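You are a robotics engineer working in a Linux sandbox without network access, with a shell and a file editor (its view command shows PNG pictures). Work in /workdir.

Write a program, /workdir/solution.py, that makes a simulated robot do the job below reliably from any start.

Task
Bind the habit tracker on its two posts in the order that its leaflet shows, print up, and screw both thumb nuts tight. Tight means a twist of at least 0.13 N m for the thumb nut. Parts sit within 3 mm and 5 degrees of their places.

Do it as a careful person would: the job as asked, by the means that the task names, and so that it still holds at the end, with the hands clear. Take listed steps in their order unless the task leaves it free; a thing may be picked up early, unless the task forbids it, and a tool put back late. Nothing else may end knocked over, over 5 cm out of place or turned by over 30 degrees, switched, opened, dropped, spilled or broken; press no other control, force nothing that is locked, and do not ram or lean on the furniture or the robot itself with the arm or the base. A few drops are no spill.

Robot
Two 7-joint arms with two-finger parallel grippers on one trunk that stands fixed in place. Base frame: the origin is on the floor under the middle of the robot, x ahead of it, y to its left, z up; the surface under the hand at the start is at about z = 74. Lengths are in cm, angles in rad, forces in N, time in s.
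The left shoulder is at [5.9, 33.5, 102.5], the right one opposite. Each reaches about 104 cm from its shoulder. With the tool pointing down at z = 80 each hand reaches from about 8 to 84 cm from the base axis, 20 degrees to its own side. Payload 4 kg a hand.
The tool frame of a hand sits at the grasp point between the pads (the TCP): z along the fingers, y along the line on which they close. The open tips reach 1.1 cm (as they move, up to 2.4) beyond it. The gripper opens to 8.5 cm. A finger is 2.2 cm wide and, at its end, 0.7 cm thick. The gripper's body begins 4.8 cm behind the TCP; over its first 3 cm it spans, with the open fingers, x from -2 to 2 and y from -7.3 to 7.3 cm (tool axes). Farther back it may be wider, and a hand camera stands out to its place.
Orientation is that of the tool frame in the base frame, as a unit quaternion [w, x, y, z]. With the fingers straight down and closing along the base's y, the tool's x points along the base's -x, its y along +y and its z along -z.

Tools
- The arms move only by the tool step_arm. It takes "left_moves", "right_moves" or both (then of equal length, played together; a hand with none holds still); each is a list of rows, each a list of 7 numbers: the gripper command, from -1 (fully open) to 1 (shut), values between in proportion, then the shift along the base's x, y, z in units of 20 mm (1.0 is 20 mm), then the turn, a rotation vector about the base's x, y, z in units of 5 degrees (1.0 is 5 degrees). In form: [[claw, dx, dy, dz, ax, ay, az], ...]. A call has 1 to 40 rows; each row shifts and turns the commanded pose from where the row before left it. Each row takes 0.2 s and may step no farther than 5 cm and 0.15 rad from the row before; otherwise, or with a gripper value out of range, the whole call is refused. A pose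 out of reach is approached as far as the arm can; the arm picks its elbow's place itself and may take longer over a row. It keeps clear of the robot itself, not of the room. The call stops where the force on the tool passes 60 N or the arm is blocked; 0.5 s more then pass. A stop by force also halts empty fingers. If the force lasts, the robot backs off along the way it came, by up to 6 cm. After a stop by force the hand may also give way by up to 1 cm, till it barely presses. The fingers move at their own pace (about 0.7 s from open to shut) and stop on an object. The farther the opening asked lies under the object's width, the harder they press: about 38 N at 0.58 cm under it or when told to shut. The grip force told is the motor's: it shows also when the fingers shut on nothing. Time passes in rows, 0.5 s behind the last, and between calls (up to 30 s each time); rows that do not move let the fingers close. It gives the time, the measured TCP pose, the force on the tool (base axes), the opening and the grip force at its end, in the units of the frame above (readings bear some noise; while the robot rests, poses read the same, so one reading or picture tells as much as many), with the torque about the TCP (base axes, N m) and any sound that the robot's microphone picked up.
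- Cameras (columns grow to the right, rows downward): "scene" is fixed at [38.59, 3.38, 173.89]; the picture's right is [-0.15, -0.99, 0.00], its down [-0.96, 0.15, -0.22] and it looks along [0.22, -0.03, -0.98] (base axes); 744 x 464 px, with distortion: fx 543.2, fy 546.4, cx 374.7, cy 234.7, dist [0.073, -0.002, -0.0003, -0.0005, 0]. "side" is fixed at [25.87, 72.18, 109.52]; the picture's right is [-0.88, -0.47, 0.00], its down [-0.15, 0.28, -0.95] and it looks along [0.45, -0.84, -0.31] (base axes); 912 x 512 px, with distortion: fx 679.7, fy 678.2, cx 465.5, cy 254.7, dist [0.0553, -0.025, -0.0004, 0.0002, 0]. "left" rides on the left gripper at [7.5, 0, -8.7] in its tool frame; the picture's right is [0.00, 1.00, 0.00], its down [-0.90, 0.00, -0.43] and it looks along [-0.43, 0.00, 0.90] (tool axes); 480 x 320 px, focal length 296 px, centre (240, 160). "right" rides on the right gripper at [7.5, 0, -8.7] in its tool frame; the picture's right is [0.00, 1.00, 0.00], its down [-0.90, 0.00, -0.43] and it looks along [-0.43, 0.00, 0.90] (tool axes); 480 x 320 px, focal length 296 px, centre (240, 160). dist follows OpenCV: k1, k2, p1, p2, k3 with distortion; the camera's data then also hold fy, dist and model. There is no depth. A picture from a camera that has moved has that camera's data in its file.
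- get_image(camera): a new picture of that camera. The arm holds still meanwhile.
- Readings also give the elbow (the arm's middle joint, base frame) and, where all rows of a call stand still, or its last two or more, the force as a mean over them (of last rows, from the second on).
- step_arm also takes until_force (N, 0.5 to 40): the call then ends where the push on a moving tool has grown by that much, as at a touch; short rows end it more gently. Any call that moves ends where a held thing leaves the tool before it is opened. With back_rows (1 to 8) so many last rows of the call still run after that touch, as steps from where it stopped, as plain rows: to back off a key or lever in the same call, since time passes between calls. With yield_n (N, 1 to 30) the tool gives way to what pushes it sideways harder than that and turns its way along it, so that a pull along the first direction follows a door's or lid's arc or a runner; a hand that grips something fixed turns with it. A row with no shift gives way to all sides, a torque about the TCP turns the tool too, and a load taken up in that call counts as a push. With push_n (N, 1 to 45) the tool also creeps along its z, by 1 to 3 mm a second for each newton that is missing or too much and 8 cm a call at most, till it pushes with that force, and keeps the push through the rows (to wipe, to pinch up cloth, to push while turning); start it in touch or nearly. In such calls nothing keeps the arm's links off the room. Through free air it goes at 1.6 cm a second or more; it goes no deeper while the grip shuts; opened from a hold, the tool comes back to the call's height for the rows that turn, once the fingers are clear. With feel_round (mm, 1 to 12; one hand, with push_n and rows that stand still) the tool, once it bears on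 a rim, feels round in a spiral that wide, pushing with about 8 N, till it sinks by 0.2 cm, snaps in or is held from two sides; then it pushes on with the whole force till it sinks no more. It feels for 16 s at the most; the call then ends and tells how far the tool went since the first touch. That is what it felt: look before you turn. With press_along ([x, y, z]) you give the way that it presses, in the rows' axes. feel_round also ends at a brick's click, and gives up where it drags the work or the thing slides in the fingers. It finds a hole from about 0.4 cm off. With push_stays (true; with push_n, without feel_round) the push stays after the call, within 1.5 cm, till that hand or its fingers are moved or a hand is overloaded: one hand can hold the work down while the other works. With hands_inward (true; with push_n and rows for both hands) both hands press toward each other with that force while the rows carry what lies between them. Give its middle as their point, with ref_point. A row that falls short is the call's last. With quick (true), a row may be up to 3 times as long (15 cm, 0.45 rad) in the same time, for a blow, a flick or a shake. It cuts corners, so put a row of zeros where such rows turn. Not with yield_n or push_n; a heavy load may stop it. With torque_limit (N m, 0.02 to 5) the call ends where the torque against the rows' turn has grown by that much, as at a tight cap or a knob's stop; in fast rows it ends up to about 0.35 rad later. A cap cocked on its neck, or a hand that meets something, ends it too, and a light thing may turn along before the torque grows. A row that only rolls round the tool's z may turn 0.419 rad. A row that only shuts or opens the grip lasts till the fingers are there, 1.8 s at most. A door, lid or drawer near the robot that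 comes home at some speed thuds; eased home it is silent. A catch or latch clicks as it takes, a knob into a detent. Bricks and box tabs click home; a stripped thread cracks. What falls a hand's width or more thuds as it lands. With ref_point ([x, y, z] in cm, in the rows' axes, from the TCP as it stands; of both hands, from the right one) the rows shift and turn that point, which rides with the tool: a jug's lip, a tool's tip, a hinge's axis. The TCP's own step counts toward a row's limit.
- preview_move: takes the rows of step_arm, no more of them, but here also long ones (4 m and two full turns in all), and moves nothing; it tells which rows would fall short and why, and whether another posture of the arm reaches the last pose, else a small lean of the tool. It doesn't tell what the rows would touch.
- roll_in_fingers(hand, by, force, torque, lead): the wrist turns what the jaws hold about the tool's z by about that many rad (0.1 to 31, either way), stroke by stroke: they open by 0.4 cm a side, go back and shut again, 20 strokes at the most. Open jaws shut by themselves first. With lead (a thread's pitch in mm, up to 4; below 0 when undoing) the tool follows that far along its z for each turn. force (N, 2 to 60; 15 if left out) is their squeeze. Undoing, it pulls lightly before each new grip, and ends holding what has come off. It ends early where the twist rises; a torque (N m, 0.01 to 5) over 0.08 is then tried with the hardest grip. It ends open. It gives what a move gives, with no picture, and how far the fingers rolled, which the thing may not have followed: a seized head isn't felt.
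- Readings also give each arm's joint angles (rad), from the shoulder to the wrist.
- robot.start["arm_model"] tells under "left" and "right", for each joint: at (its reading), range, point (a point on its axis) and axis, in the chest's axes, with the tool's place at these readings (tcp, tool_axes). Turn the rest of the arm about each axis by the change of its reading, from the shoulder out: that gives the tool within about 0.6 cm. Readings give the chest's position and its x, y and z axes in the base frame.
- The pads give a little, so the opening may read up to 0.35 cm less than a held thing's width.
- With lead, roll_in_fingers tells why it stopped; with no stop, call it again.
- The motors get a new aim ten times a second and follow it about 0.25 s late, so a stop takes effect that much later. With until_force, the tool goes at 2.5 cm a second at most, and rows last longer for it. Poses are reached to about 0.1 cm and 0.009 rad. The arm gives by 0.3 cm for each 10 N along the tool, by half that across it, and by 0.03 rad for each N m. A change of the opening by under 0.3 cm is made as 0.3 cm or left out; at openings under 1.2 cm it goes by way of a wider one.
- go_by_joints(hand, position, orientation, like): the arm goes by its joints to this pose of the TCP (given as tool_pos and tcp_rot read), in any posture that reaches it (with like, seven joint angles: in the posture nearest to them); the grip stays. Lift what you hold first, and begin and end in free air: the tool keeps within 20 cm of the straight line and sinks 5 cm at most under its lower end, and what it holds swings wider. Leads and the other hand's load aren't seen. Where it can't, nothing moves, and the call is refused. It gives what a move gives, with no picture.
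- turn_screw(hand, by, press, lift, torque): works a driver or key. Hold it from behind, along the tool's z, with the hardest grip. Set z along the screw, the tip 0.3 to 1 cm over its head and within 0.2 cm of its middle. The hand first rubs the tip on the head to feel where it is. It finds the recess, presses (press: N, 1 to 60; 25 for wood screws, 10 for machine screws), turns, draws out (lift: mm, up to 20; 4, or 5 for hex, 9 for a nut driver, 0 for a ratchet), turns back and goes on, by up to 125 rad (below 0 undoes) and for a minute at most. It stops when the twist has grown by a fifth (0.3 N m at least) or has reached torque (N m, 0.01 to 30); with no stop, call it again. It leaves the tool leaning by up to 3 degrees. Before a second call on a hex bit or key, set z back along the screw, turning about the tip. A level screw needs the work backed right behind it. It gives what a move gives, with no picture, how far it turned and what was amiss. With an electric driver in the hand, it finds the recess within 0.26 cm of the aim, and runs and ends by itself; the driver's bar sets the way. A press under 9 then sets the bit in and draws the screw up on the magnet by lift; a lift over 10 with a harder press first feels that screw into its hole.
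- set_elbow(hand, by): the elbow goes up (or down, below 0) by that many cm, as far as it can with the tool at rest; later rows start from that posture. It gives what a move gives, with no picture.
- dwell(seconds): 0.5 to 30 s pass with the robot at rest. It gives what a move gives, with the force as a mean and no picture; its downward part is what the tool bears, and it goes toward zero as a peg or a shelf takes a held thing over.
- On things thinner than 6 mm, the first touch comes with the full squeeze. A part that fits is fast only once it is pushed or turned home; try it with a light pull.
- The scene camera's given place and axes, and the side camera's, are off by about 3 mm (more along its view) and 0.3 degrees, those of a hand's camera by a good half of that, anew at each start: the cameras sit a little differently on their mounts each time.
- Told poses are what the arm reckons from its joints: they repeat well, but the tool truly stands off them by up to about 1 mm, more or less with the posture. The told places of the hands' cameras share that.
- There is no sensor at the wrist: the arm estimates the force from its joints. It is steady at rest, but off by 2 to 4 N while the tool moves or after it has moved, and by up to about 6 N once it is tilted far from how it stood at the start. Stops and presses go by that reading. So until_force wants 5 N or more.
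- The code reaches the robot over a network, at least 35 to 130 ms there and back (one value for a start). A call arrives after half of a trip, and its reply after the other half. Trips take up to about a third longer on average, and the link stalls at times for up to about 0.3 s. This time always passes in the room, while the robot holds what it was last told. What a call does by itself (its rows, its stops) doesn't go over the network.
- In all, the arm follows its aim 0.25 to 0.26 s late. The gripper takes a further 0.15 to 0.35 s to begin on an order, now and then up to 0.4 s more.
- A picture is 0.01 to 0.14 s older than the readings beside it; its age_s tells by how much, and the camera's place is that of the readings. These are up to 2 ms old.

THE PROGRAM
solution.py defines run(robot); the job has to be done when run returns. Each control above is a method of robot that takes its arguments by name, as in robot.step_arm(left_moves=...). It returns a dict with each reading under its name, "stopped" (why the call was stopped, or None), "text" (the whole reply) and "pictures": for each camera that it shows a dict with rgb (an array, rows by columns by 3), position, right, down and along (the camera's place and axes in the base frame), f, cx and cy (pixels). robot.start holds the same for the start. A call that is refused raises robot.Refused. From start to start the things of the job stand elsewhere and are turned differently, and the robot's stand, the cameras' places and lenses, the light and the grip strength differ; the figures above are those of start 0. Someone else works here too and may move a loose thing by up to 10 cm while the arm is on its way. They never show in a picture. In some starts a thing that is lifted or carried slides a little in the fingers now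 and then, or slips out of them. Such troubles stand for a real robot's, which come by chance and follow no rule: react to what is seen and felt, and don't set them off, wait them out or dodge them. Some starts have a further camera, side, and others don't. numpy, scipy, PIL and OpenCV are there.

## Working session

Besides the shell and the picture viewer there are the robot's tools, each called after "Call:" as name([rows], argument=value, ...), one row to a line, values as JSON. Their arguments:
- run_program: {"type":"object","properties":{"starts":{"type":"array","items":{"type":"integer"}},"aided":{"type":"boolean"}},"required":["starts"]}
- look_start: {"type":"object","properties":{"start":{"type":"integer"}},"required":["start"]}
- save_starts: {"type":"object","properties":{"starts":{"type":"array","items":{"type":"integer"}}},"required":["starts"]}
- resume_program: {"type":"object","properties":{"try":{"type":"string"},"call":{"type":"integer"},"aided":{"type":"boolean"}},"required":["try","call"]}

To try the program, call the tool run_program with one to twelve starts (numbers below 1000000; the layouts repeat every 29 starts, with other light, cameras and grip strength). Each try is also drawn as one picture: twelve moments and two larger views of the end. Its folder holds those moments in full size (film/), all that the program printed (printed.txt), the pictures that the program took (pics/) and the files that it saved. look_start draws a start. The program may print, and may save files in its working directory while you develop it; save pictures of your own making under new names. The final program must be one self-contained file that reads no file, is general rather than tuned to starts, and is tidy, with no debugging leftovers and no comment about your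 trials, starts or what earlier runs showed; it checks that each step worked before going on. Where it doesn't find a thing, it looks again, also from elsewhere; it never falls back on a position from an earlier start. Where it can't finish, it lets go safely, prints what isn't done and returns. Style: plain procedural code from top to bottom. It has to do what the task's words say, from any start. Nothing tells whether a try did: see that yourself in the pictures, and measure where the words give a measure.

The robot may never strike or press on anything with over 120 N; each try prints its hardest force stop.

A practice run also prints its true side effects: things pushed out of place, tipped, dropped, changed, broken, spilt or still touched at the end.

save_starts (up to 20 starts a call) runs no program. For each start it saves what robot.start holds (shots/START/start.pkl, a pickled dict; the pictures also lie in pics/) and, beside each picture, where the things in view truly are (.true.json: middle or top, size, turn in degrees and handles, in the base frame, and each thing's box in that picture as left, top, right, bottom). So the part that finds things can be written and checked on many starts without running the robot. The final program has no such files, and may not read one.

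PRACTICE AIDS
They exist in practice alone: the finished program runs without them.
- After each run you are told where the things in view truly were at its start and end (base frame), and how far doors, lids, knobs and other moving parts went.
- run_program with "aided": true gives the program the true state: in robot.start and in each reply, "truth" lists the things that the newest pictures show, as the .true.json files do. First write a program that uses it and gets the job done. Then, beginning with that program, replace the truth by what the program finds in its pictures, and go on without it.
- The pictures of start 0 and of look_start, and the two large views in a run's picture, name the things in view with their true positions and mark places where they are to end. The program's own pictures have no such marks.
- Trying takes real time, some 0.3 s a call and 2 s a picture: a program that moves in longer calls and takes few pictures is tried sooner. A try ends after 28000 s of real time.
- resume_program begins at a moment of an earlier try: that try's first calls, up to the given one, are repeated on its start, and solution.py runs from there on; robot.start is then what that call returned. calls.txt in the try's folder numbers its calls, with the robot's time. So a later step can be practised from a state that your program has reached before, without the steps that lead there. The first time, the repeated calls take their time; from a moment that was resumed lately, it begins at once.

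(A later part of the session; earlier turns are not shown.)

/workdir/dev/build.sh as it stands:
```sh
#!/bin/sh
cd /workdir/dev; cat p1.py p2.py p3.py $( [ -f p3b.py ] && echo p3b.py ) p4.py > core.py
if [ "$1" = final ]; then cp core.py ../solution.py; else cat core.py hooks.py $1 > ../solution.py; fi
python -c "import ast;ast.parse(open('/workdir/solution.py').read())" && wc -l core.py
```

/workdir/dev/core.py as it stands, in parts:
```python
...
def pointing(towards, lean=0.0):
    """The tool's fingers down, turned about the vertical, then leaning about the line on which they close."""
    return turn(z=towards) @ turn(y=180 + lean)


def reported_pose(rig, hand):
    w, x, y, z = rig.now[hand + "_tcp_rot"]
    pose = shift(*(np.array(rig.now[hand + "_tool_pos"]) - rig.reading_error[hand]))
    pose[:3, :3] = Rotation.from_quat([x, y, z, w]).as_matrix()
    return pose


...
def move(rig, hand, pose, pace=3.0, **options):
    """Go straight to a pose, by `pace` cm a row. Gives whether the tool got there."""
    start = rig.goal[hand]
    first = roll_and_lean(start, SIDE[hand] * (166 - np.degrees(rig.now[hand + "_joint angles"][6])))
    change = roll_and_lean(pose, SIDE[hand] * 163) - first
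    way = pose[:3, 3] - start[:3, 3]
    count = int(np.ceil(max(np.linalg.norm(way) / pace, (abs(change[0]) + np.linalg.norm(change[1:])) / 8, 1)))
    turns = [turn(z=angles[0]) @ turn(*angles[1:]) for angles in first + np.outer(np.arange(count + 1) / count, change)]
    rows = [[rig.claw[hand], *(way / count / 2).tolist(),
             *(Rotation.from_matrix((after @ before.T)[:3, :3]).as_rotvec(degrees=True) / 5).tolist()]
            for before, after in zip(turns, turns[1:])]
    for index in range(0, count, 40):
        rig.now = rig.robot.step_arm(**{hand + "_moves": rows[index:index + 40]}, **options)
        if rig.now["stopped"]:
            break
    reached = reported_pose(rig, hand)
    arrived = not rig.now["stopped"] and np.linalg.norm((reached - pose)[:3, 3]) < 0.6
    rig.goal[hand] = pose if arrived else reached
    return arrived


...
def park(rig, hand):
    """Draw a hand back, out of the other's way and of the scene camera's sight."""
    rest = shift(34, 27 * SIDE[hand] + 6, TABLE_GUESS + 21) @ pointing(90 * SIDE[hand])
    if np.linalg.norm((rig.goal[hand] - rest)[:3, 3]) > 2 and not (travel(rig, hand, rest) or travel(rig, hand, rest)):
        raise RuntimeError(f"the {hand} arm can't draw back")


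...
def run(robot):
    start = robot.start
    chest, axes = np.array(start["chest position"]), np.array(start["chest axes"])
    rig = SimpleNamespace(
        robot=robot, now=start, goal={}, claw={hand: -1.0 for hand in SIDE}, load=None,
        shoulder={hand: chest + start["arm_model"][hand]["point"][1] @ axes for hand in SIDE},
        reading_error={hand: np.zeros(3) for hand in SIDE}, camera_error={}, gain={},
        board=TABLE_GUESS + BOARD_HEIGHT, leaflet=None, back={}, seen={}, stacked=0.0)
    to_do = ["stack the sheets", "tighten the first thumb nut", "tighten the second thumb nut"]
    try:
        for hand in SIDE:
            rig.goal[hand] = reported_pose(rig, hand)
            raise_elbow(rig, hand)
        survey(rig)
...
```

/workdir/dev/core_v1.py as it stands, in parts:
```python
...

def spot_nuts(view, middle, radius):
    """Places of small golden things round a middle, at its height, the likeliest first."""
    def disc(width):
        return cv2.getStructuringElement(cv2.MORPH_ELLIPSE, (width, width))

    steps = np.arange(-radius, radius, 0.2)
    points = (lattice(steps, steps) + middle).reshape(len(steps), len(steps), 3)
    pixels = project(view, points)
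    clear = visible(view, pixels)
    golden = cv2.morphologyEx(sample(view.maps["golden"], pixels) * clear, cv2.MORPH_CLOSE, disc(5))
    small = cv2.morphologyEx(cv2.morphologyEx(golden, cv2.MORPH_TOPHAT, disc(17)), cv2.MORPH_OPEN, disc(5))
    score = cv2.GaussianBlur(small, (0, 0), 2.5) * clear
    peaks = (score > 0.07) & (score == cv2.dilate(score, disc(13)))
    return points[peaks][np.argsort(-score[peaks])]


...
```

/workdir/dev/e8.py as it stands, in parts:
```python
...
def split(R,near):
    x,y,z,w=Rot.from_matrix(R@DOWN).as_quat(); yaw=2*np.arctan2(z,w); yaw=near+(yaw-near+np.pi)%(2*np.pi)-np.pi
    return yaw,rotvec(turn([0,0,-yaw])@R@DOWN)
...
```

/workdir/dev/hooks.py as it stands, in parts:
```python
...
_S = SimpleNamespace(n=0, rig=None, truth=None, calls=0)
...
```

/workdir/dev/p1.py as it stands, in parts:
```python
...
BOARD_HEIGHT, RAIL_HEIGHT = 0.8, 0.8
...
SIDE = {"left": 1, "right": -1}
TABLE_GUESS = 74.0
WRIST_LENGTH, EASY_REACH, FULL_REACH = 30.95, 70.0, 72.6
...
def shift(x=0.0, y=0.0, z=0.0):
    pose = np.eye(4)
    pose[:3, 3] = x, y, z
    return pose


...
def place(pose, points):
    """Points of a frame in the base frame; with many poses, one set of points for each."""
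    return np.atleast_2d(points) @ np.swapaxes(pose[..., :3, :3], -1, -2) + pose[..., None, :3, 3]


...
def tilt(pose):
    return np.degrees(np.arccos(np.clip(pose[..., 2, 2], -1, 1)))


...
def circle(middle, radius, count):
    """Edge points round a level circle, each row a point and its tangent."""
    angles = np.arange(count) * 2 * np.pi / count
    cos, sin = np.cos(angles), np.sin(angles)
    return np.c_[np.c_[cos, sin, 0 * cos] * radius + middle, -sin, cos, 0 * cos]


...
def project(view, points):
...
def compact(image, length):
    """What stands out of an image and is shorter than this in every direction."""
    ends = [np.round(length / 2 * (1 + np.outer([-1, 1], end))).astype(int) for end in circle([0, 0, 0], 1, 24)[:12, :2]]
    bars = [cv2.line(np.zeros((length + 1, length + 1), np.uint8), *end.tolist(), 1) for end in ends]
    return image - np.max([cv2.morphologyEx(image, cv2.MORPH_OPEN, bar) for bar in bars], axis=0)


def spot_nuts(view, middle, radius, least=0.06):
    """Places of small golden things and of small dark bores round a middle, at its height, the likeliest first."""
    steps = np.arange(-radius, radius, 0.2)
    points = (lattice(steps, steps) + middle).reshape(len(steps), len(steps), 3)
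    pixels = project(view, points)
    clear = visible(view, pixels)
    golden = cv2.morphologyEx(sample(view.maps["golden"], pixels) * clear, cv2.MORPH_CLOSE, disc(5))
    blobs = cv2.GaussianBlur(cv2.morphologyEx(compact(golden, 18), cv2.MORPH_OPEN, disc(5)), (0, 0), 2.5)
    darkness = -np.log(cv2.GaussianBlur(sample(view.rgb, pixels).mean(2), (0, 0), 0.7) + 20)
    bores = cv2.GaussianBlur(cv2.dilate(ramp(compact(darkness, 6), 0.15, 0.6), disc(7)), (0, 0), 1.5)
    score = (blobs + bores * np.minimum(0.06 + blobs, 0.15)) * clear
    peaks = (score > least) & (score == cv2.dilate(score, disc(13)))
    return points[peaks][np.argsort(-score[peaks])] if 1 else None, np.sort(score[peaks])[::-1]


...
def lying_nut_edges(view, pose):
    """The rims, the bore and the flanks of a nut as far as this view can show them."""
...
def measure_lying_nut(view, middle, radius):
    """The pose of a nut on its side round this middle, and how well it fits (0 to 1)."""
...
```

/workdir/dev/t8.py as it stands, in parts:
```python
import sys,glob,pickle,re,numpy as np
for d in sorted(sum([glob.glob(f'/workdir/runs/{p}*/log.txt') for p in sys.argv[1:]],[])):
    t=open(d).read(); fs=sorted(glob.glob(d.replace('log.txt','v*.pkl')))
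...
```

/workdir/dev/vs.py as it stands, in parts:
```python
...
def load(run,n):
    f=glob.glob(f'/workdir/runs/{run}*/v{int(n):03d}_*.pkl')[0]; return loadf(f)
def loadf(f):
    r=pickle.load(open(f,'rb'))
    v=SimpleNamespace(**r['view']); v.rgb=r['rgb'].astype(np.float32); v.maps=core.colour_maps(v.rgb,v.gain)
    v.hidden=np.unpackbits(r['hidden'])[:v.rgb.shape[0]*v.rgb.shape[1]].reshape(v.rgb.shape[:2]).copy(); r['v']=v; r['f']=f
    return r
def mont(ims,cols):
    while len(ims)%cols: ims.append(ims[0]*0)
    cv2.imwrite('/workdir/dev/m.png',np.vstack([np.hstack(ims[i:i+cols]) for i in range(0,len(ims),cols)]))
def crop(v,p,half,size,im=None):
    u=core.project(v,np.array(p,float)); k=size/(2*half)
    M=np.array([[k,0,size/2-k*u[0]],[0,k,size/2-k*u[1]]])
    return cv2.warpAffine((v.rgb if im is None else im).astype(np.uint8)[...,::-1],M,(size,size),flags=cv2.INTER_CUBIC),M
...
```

```bash
cd /workdir/dev && python - <<'E'
s=open('p1.py').read()
s=s.replace('''    return image - np.max([cv2.morphologyEx(image, cv2.MORPH_OPEN, bar) for bar in bars], axis=0)''','''    return image - np.max([cv2.morphologyEx(image, cv2.MORPH_OPEN, bar | np.flip(bar)) for bar in bars], axis=0)''')
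s=s.replace("def spot_nuts(view, middle, radius, least=0.06):","def spot_nuts(view, middle, radius):").replace("(score > least)","(score > 0.09)").replace(" if 1 else None, np.sort(score[peaks])[::-1]","")
open('p1.py','w').write(s)
E
./build.sh >/dev/null; cat > t11.py <<'E'
# lying-nut fits in all inspection looks
import sys,glob,re,time
from vs import *; from core import *
ims=[]
for d in sorted(sum([glob.glob(f'/workdir/runs/{p}*/log.txt') for p in sys.argv[1:]],[])):
    L=open(d).read().split('\n'); look=None; done=[]
    for l in L:
        m=re.search(r'look (\d+) ',l)
        if m: look=int(m[1])
        m=re.search(r'measure_lying_nut (\[.*?\]) (\S+) -> .* (\S+)\]',l)
        if m:
            g=np.array(eval(m[1])); r=load(d.split('/')[-2]+'/../'+d.split('/')[-2],look) if 0 else loadf(glob.glob(d.replace('log.txt','v%03d_*.pkl'%look))[0]); v=r['v']
            key=np.r_[g,v.position]
            if any(np.linalg.norm(key-k)<1.5 for k in done): continue
            done.append(key)
            t=time.time(); p,s=measure_lying_nut(v,g,float(m[2])); t=time.time()-t
            if s>0.3 or float(m[3])>0.7:
                print(d.split('/')[-2],look,g,'old',m[3],'new %.2f'%s,p[:3,3].round(2),'tilt %.0f'%tilt(p),'%.1fs'%t)
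                im,M=crop(v,p[:3,3],40,160)
                for q in project(v,place(p,lying_nut_edges(v,p)[:,:3])): cv2.circle(im,tuple(np.round(M@np.r_[q,1]).astype(int).tolist()),1,(255,0,0),-1)
                cv2.putText(im,'%s/%d %.2f'%(d.split('/')[-2][9:],look,s),(2,12),0,.45,(0,0,255),1); ims.append(im)
mont(ims,8)
E
python t11.py 016
```

```text
016_start16 88 [82.19 42.35 75.17] old 0.00 new 0.67 [80.16 39.6  75.44] tilt 89 0.6s
016_start16 91 [69.99 -8.65 79.57] old 0.74 new 0.00 [69.99 -8.65 79.57] tilt 0 0.0s
016_start16 97 [56.59 16.95 75.17] old 0.83 new 0.00 [56.59 16.95 75.17] tilt 0 0.0s
016_start16 98 [55.27 16.53 74.88] old 0.74 new 0.00 [55.27 16.53 74.88] tilt 0 0.0s
016_start16 99 [64.59 11.15 75.17] old 0.81 new 0.00 [64.59 11.15 75.17] tilt 0 0.0s
016_start16 100 [62.6  10.5  75.05] old 0.80 new 0.00 [62.6  10.5  75.05] tilt 0 0.0s
016_start16 103 [63.18 10.03 76.93] old 0.83 new 0.00 [63.18 10.03 76.93] tilt 0 0.0s
016_start16 122 [ 49.39 -31.65  75.17] old 0.85 new 0.00 [ 49.39 -31.65  75.17] tilt 0 0.0s
016_start16 123 [ 50.34 -32.34  73.29] old 0.87 new 0.00 [ 50.34 -32.34  73.29] tilt 0 0.0s
016_start16 125 [ 70.59 -31.65  75.17] old 0.83 new 0.00 [ 70.59 -31.65  75.17] tilt 0 0.0s
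016_start16 126 [ 73.27 -32.61  72.44] old 0.83 new 0.00 [ 73.27 -32.61  72.44] tilt 0 0.0s
016_start16 127 [ 53.59 -31.65  75.17] old 0.81 new 0.00 [ 53.59 -31.65  75.17] tilt 0 0.0s
016_start16 128 [ 57.04 -32.32  73.45] old 0.85 new 0.00 [ 57.04 -32.32  73.45] tilt 0 0.0s
016_start16 131 [ 56.22 -31.62  75.77] old 0.78 new 0.00 [ 56.22 -31.62  75.77] tilt 0 0.0s
016_start16 132 [ 58.22 -32.4   72.98] old 0.79 new 0.00 [ 58.22 -32.4   72.98] tilt 0 0.0s
016_start16 135 [ 57.47 -31.61  75.77] old 0.85 new 0.00 [ 57.47 -31.61  75.77] tilt 0 0.0s
016_start16 136 [ 56.14 -32.28  73.7 ] old 0.91 new 0.00 [ 56.14 -32.28  73.7 ] tilt 0 0.0s
016_start16 143 [ 57.   -31.26  77.11] old 0.83 new 0.00 [ 57.   -31.26  77.11] tilt 0 0.0s
016_start16 149 [80.48 39.51 75.26] old 0.67 new 0.67 [81.02 40.69 73.5 ] tilt 96 0.6s
016_start2 73 [ 63.41 -26.18  75.25] old 0.75 new 0.00 [ 63.41 -26.18  75.25] tilt 0 0.0s
016_start2 74 [ 62.73 -27.18  73.84] old 0.81 new 0.00 [ 62.73 -27.18  73.84] tilt 0 0.0s
016_start2 79 [ 58.01 -26.18  75.25] old 0.81 new 0.00 [ 58.01 -26.18  75.25] tilt 0 0.0s
016_start2 80 [ 56.7  -27.41  72.86] old 0.91 new 0.00 [ 56.7  -27.41  72.86] tilt 0 0.0s
016_start2 83 [ 56.38 -26.41  76.25] old 0.85 new 0.00 [ 56.38 -26.41  76.25] tilt 0 0.0s
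016_start2 84 [ 54.73 -27.03  74.27] old 0.81 new 0.00 [ 54.73 -27.03  74.27] tilt 0 0.0s
016_start2 87 [ 54.52 -26.25  76.92] old 0.71 new 0.00 [ 54.52 -26.25  76.92] tilt 0 0.0s
016_start2 88 [ 56.56 -25.74  77.25] old 0.80 new 0.00 [ 56.56 -25.74  77.25] tilt 0 0.0s
016_start2 90 [ 57.61 -20.18  75.25] old 0.75 new 0.00 [ 57.61 -20.18  75.25] tilt 0 0.0s
016_start2 98 [ 58.3  -27.5   72.57] old 0.79 new 0.00 [ 58.3  -27.5   72.57] tilt 0 0.0s
016_start2 100 [ 57.67 -26.77  75.09] old 0.83 new 0.00 [ 57.67 -26.77  75.09] tilt 0 0.0s
016_start2 103 [ 55.07 -27.42  73.06] old 0.88 new 0.00 [ 55.07 -27.42  73.06] tilt 0 0.0s
016_start2 105 [ 72.61 -26.18  75.25] old 0.77 new 0.00 [ 72.61 -26.18  75.25] tilt 0 0.0s
016_start2 106 [ 71.34 -27.41  72.98] old 0.87 new 0.00 [ 71.34 -27.41  72.98] tilt 0 0.0s
016_start25 70 [81.6  47.48 75.22] old 0.62 new 0.63 [80.26 44.17 75.18] tilt 82 0.6s
016_start25 72 [81.2   7.28 75.22] old 1.00 new 1.00 [81.67  6.71 75.43] tilt 87 0.6s
016_start25 73 [81.67  6.71 75.42] old 1.00 new 0.98 [81.43  6.66 75.56] tilt 88 0.7s
016_start25 75 [81.64  6.54 74.93] old 1.00 new 1.00 [81.65  6.56 75.38] tilt 89 0.6s
016_start25 92 [80.41 44.13 75.23] old 0.62 new 0.65 [81.03 45.17 74.69] tilt 102 0.6s
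016_start25 95 [ 70.8  -25.92  75.22] old 0.77 new 0.00 [ 70.8  -25.92  75.22] tilt 0 0.0s
016_start25 96 [ 68.3  -27.38  72.88] old 0.83 new 0.00 [ 68.3  -27.38  72.88] tilt 0 0.0s
016_start25 104 [ 72.   -25.92  75.22] old 0.76 new 0.00 [ 72.   -25.92  75.22] tilt 0 0.0s
016_start25 105 [ 74.68 -26.44  74.48] old 0.79 new 0.00 [ 74.68 -26.44  74.48] tilt 0 0.0s
016_start25 114 [ 64.2  -25.92  75.22] old 0.78 new 0.00 [ 64.2  -25.92  75.22] tilt 0 0.0s
016_start25 115 [ 64.8  -27.43  72.58] old 0.80 new 0.00 [ 64.8  -27.43  72.58] tilt 0 0.0s
016_start25 118 [ 63.93 -26.1   76.81] old 0.74 new 0.00 [ 63.93 -26.1   76.81] tilt 0 0.0s
016_start25 119 [ 60.38 -25.81  76.5 ] old 0.77 new 0.00 [ 60.38 -25.81  76.5 ] tilt 0 0.0s
016_start25 125 [ 72.93 -26.42  74.6 ] old 0.75 new 0.00 [ 72.93 -26.42  74.6 ] tilt 0 0.0s
016_start25 137 [ 63.65 -26.51  75.63] old 0.80 new 0.00 [ 63.65 -26.51  75.63] tilt 0 0.0s
016_start25 139 [ 63.62 -27.11  73.55] old 0.85 new 0.00 [ 63.62 -27.11  73.55] tilt 0 0.0s
016_start25 142 [ 63.43 -26.8   74.68] old 0.75 new 0.00 [ 63.43 -26.8   74.68] tilt 0 0.0s
016_start25 143 [ 62.67 -26.95  74.18] old 0.79 new 0.00 [ 62.67 -26.95  74.18] tilt 0 0.0s
016_start25 147 [ 66.11 -27.24  73.11] old 0.78 new 0.00 [ 66.11 -27.24  73.11] tilt 0 0.0s
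016_start25 153 [ 66.86 -26.36  74.63] old 0.77 new 0.00 [ 66.86 -26.36  74.63] tilt 0 0.0s
016_start25 161 [53.2  16.08 75.22] old 0.76 new 0.00 [53.2  16.08 75.22] tilt 0 0.0s
016_start25 162 [49.95 15.21 75.32] old 0.74 new 0.00 [49.95 15.21 75.32] tilt 0 0.0s
016_start25 173 [ 49.8  -26.52  75.22] old 0.89 new 0.00 [ 49.8  -26.52  75.22] tilt 0 0.0s
016_start25 174 [ 50.43 -27.16  73.32] old 0.78 new 0.00 [ 50.43 -27.16  73.32] tilt 0 0.0s
016_start25 180 [ 50.13 -26.66  75.28] old 0.81 new 0.00 [ 50.13 -26.66  75.28] tilt 0 0.0s
016_start25 187 [ 73.38 -27.49  72.64] old 0.75 new 0.00 [ 73.38 -27.49  72.64] tilt 0 0.0s
016_start4 76 [76.25 47.39 75.16] old 0.77 new 0.73 [74.92 44.12 74.37] tilt 107 0.6s
016_start4 77 [74.91 44.1  74.37] old 0.61 new 0.75 [76.21 45.16 74.55] tilt 106 0.6s
```

View /workdir/dev/m.png

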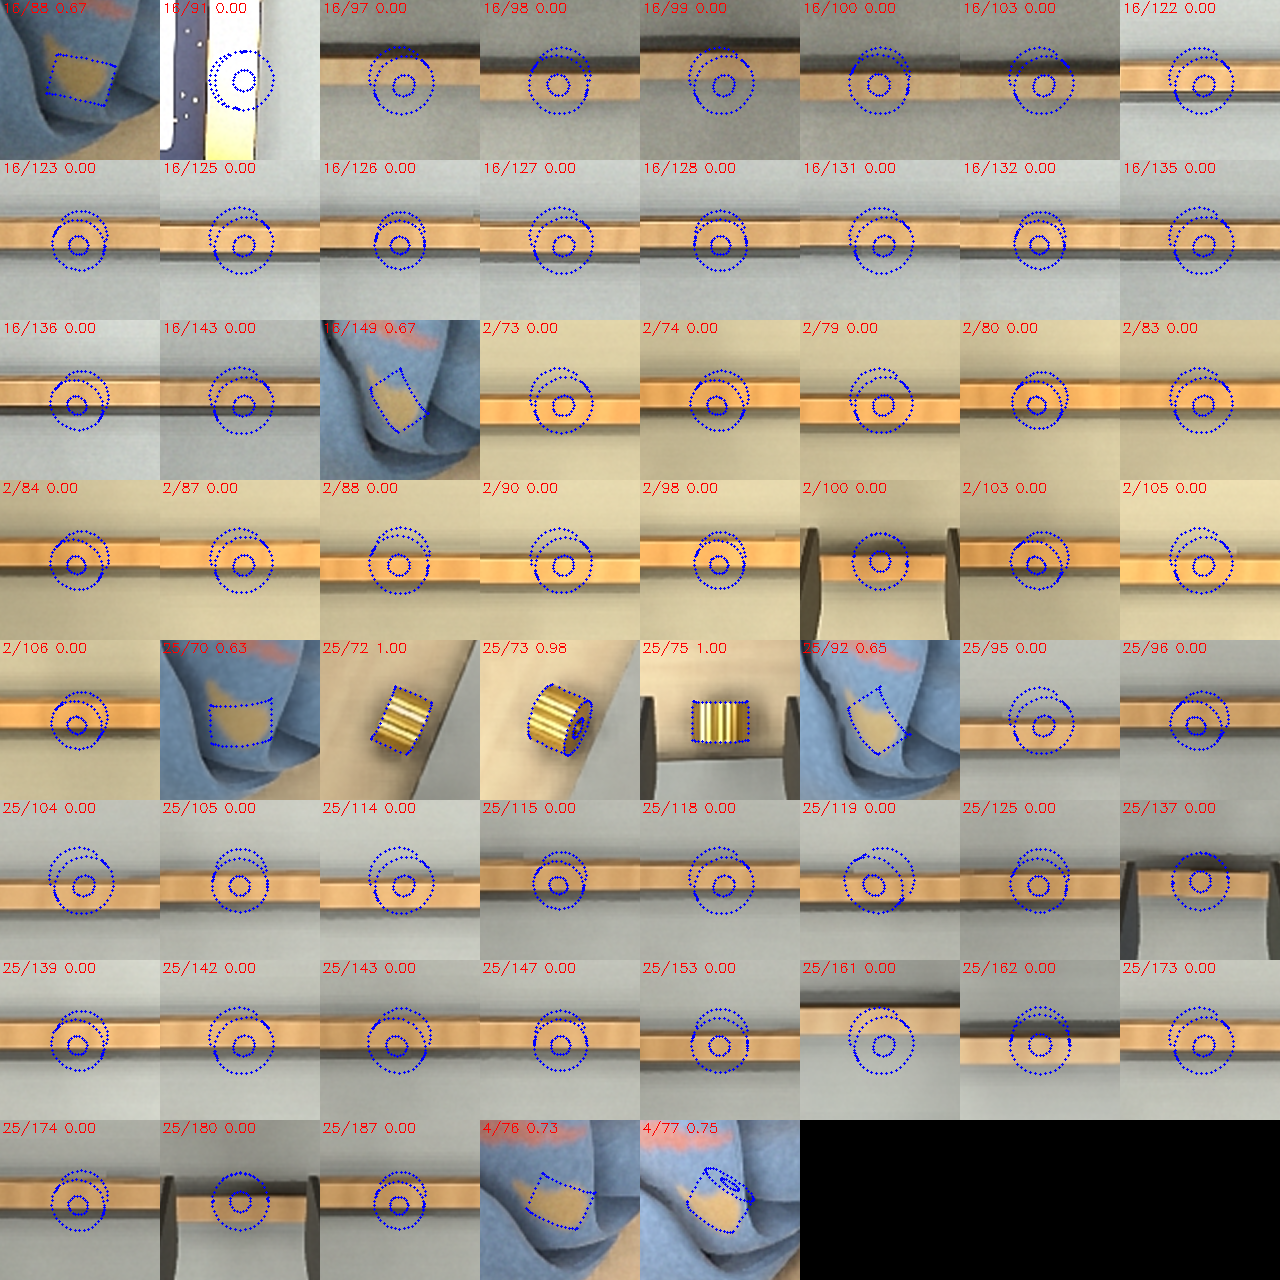

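```bash
cd /workdir/dev && cat > x3.py <<'E'

def _sw(rig,h):
    sh=rig.shoulder[h]; w=place(reported_pose(rig,h),[0,0,-WRIST_LENGTH])[0]; e=np.array(rig.now[h+'_elbow']); a=(w-sh)/np.linalg.norm(w-sh)
    up=np.array([0,0,1.])-a*a[2]; up/=np.linalg.norm(up); lf=np.cross(up,a)
    return 't %.1f sw %.1f e %s q %s tool %s %s'%(rig.now['time_s'],SIDE[h]*np.degrees(np.arctan2((e-sh)@lf,(e-sh)@up)),e,rig.now[h+'_joint angles'],rig.now[h+'_tool_pos'],rig.now['stopped'])
def _test(robot):
    start = robot.start
    chest, axes = np.array(start["chest position"]), np.array(start["chest axes"])
    rig = SimpleNamespace(robot=robot, now=start, goal={}, claw={hand: -1.0 for hand in SIDE}, load=None,
        shoulder={hand: chest + start["arm_model"][hand]["point"][1] @ axes for hand in SIDE},
        reading_error={hand: np.zeros(3) for hand in SIDE}, camera_error={}, gain={},
        board=TABLE_GUESS + BOARD_HEIGHT, leaflet=None, back={}, seen={}, stacked=0.0)
    _S.rig=rig; h='right'
    for hand in SIDE: rig.goal[hand] = reported_pose(rig, hand)
    print(_sw(rig,h))
    for i in range(2):
        rig.now=robot.set_elbow(hand=h,by=8); print('up',_sw(rig,h)); print(rig.now['text'][:200].replace('\n',' | '))
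    rig.goal[h]=reported_pose(rig,h); park(rig,h); print('park',_sw(rig,h))
    rig.now=robot.set_elbow(hand=h,by=8); print('up',_sw(rig,h)); rig.goal[h]=reported_pose(rig,h)
    for i in range(2):
        like=np.array(rig.now[h+'_joint angles'])+[.3,0,.3,0,0,0,0]
        rig.now=robot.go_by_joints(hand=h,position=rig.now[h+'_tool_pos'],orientation=rig.now[h+'_tcp_rot'],like=like.tolist()); print('gbj',_sw(rig,h))
    rig.goal[h]=reported_pose(rig,h)
    for p in (shift(50,-24,84)@pointing(-90),shift(68,-2,84)@pointing(-90),shift(72,-24,84)@pointing(-90),shift(72,-24,84)@pointing(-180,25),shift(68,-2,84)@pointing(-270),shift(34,-21,95)@pointing(-90)):
        move(rig,h,p); print('mv',_sw(rig,h))
E
./build.sh x3.py
```

```text
1392 core.py
```

Call:
run_program(starts=[1])

```text
start 1: the program ran to its end; ended at 29 s after 12 calls; force stops 0; side effects: none; picture: runs/017_start1/film.png
truly, at the start (base frame, cm): blue page block middle [67.8, 18.6, 75.9], turned -90.0 degrees; blue tab card middle [59.0, -23.8, 75.7], turned -90.0 degrees; orange page block middle [50.2, 18.6, 75.9], turned -90.0 degrees; orange tab card middle [76.6, -23.8, 75.7], turned -90.0 degrees; yellow page block middle [76.6, 18.6, 75.9], turned -90.0 degrees; yellow tab card middle [50.2, -23.8, 75.7], turned -90.0 degrees; green page block middle [59.0, 18.6, 75.9], turned -90.0 degrees; green tab card middle [67.8, -23.8, 75.7], turned -90.0 degrees; starry front cover middle [50.9, -2.4, 75.7], turned -90.0 degrees; spine bar middle [58.4, -2.4, 75.7], turned -90.0 degrees; thumb nut middle [62.2, 0.0, 75.4], turned 72.0 degrees; thumb nut middle [73.0, -12.3, 75.4], turned 23.0 degrees; binding project board middle [63.4, -2.4, 74.8], turned -90.0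 degrees
truly, at the end (base frame, cm): blue page block middle [67.8, 18.6, 75.9], turned -90.0 degrees; blue tab card middle [59.0, -23.8, 75.7], turned -90.0 degrees; orange page block middle [50.2, 18.6, 75.9], turned -90.0 degrees; orange tab card middle [76.6, -23.8, 75.7], turned -90.0 degrees; yellow page block middle [76.6, 18.6, 75.9], turned -90.0 degrees; yellow tab card middle [50.2, -23.8, 75.7], turned -90.0 degrees; green page block middle [59.0, 18.6, 75.9], turned -90.0 degrees; green tab card middle [67.8, -23.8, 75.7], turned -90.0 degrees; starry front cover middle [50.9, -2.4, 75.7], turned -90.0 degrees; spine bar middle [58.4, -2.4, 75.7], turned -90.0 degrees; thumb nut middle [62.2, 0.0, 75.4], turned 72.0 degrees; thumb nut middle [73.0, -12.3, 75.4], turned 23.0 degrees; binding project board middle [63.4, -2.4, 74.8], turned -90.0 degrees; tracker back cover middle [67.9, -2.4, 77.3], turned -90.0 degrees
t 0.0 sw 7.5 e [ 13.41 -34.28 143.91] q [-0.094, 0.187, -0.529, 1.562, 0.094, 1.419, 2.698] tool [41.16, -20.42, 108.23] None
up t 1.4 sw 7.5 e [ 13.41 -34.28 143.91] q [-0.094, 0.187, -0.529, 1.562, 0.093, 1.419, 2.698] tool [41.15, -20.43, 108.23] None
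time_s: 1.4 | left_tool_pos: [41.44, 19.8, 108.31] | left_tcp_rot: [0.0, 0.0, 1.0, 0.0] | left_force: [0.1, 0.3, -0.5] | left_moment: [-0.04, -0.02, 0.02] | left_finger_gap: 8.51 | left_grasp_force: 0.1 | left_join
up t 2.3 sw 7.5 e [ 13.41 -34.28 143.91] q [-0.094, 0.187, -0.529, 1.562, 0.093, 1.419, 2.698] tool [41.15, -20.43, 108.23] None
time_s: 2.3 | left_tool_pos: [41.44, 19.8, 108.31] | left_tcp_rot: [0.0, 0.0, 1.0, 0.0] | left_force: [-0.3, 0.4, -0.5] | left_moment: [-0.05, -0.05, 0.01] | left_finger_gap: 8.51 | left_grasp_force: 0.0 | left_joi
park t 5.3 sw 3.8 e [ 11.51 -33.2  144.19] q [0.07, 0.134, -0.372, 2.066, 0.063, 0.953, 1.093] tool [33.86, -21.06, 95.0] None
up t 6.2 sw 3.8 e [ 11.51 -33.2  144.19] q [0.068, 0.136, -0.372, 2.066, 0.063, 0.953, 1.096] tool [33.89, -21.05, 95.01] None
gbj t 7.7 sw 1.8 e [ 11.  -32.3 144.3] q [0.253, 0.122, -0.166, 2.072, 0.028, 0.953, 1.138] tool [33.89, -21.05, 95.02] None
gbj t 8.9 sw -0.1 e [ 10.62 -31.38 144.29] q [0.435, 0.115, 0.035, 2.077, -0.002, 0.951, 1.173] tool [33.9, -21.05, 95.02] None
mv t 11.1 sw -3.1 e [ 28.52 -27.13 137.5 ] q [0.281, 0.585, 0.119, 1.792, -0.091, 0.773, 1.456] tool [50.06, -24.03, 83.97] None
mv t 13.7 sw -4.5 e [ 40.02 -15.2  119.7 ] q [0.497, 1.148, 0.131, 0.576, -0.119, 1.428, 1.147] tool [67.98, -1.94, 83.98] None
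mv t 15.9 sw -4.5 e [ 41.98 -27.2  123.5 ] q [0.176, 1.045, 0.124, 0.806, -0.112, 1.299, 1.489] tool [71.94, -23.98, 83.98] None
mv t 19.8 sw -18.1 e [ 34.19 -20.8  131.19] q [0.428, 0.812, 0.454, 1.503, -0.546, 0.496, 0.258] tool [71.98, -24.0, 84.05] None
mv t 23.4 sw -43.9 e [ 37.39  -9.21 117.3 ] q [0.668, 1.199, 0.85, 0.62, -0.775, 1.506, -1.789] tool [67.97, -1.97, 84.01] None
mv t 28.6 sw -2.3 e [ 10.01 -30.39 144.3 ] q [0.707, 0.108, 0.34, 2.089, -0.045, 0.949, 1.23] tool [33.91, -21.08, 95.05] None
```

```bash
cd /workdir/dev && for r in 13 2; do grep -B7 "nut_on_post .* -> None" ../runs/016_start$r/log.txt | cut -c1-200; done; grep -h "pick_sheet\|!! move\|plan_sheet" ../runs/016_start4/log.txt | grep -B3 "pick_sheet -> False" | cut -c1-230 | head -24
```

```text
 494.6 c324    grip right 2.80 -> 2.75
 501.2 c328    grip right 1.40 -> 1.84
 501.2 c329    roll_in_fingers {'hand': 'right', 'by': 31, 'force': 20, 'torque': 0.2, 'lead': 1.0} None 16.755 6 [69.96, -7.45, 81.91] [-0.4, 0.0, -0.1]
 563.5 c330    roll_in_fingers {'hand': 'right', 'by': 31, 'force': 20, 'torque': 0.2, 'lead': 1.0} None 15.533 6 [69.85, -7.43, 81.62] [-0.9, 0.3, 0.7]
 634.0 c331    roll_in_fingers {'hand': 'right', 'by': 31, 'force': 20, 'torque': 0.2, 'lead': 1.0} the twist at the wrist rose to the torque asked for 6.126 5 [69.88, -7.41, 81.57] [-1.2, -1.1, 0.9]
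 684.9 c334    look 78 right (70.00 -7.47 83.87 h-90.1 t0.0) [([69.9, -7.4, 79.5], 0), ([92.3, -27.9, 74.6], 0)]
 684.9 c334    measure_upright_nut [70.03, -7.38, 79.35] 0.90 -> [(69.96 -7.43 79.35 h0.0 t0.0) 0.30]
 684.9 c334    nut_on_post right [70.03, -7.38, 79.35] -> None
 807.4 c425    grip left 2.80 -> 2.81
 813.8 c429    grip left 1.40 -> 1.84
 813.8 c430    roll_in_fingers {'hand': 'left', 'by': 31, 'force': 20, 'torque': 0.2, 'lead': 1.0} None 17.453 6 [70.04, 2.67, 82.13] [-1.4, -0.7, 0.4]
 878.0 c431    roll_in_fingers {'hand': 'left', 'by': 31, 'force': 20, 'torque': 0.2, 'lead': 1.0} None 15.708 6 [69.93, 2.68, 81.91] [0.2, -1.2, -0.3]
 948.8 c432    roll_in_fingers {'hand': 'left', 'by': 31, 'force': 20, 'torque': 0.2, 'lead': 1.0} the twist at the wrist rose to the torque asked for 4.712 4 [69.96, 2.7, 81.86] [-0.7, -0.1, -0.1]
 989.3 c435    look 120 left (69.84 2.58 84.16 h-89.7 t0.0) [([69.9, 2.6, 79.5], 0), ([69.9, -7.4, 79.5], 0)]
 989.3 c435    measure_upright_nut [69.85, 2.67, 79.69] 0.90 -> [(69.90 2.57 79.69 h0.0 t0.0) 0.25]
 989.3 c435    nut_on_post left [69.85, 2.67, 79.69] -> None
  82.2 c55    plan_sheet blue tab card (53.45 -23.40 75.60 h-0.0 t0.0) -> [right (-0.00 0.40 1.17 h90.0 t0.0)]
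  88.5 c58    plan_sheet blue tab card (54.16 -23.47 75.82 h0.1 t0.0) -> [right (-0.00 2.40 1.17 h90.0 t0.0)]
  88.5 c58 >> pick_sheet blue tab card (54.16 -23.47 75.82 h0.1 t0.6) right (-0.00 2.40 1.17 h90.0 t0.0)
  99.4 c65    pick_sheet -> False
--
 105.7 c70    plan_sheet blue tab card (54.25 -23.45 75.84 h0.1 t0.0) -> [right (-0.00 3.60 1.17 h90.0 t0.0)]
 105.7 c70 >> pick_sheet blue tab card (54.25 -23.45 75.84 h0.1 t0.8) right (-0.00 3.60 1.17 h90.0 t0.0)
 115.4 c76 !! move right to (54.24 -19.88 76.94 h90.1 t0.0) at (54.24 -19.93 77.25 h90.0 t0.1) row 10 (right hand): TOUCH [-0.9, -0.3, 4.6] gap 6.72 elbow [35.01, -26.4, 132.3]
 117.7 c78    pick_sheet -> False
--
 123.7 c83    plan_sheet blue tab card (54.36 -23.47 75.80 h-0.0 t0.0) -> [right (-0.00 2.40 1.17 h90.0 t0.0)]
 123.7 c83 >> pick_sheet blue tab card (54.36 -23.47 75.80 h-0.0 t0.8) right (-0.00 2.40 1.17 h90.0 t0.0)
 133.3 c89 !! move right to (54.35 -21.10 76.95 h90.0 t0.0) at (54.35 -21.14 77.28 h90.0 t0.5) row 10 (right hand): TOUCH [-1.5, 1.2, 2.7] gap 6.72 elbow [34.98, -26.9, 132.3]
 135.4 c91    pick_sheet -> False
--
 199.6 c135    plan_sheet orange tab card (70.95 -23.49 75.60 h-0.4 t0.0) -> [right (-0.00 0.40 1.17 h90.0 t0.0)]
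 207.1 c138    plan_sheet orange tab card (71.76 -23.46 75.85 h0.1 t0.0) -> [right (-0.00 2.40 1.17 h90.0 t0.0)]
 207.1 c138 >> pick_sheet orange tab card (71.76 -23.46 75.85 h0.1 t0.9) right (-0.00 2.40 1.17 h90.0 t0.0)
 218.6 c145    pick_sheet -> False
--
 281.6 c189    plan_sheet yellow tab card (44.60 -23.46 75.60 h-0.2 t0.0) -> [right (-0.00 0.40 1.17 h90.0 t0.0)]
 287.3 c192    plan_sheet yellow tab card (45.36 -23.47 75.90 h0.1 t0.0) -> [right (-0.00 2.40 1.17 h90.0 t0.0)]
 287.3 c192 >> pick_sheet yellow tab card (45.36 -23.47 75.90 h0.1 t0.6) right (-0.00 2.40 1.17 h90.0 t0.0)
 298.3 c199    pick_sheet -> False
```

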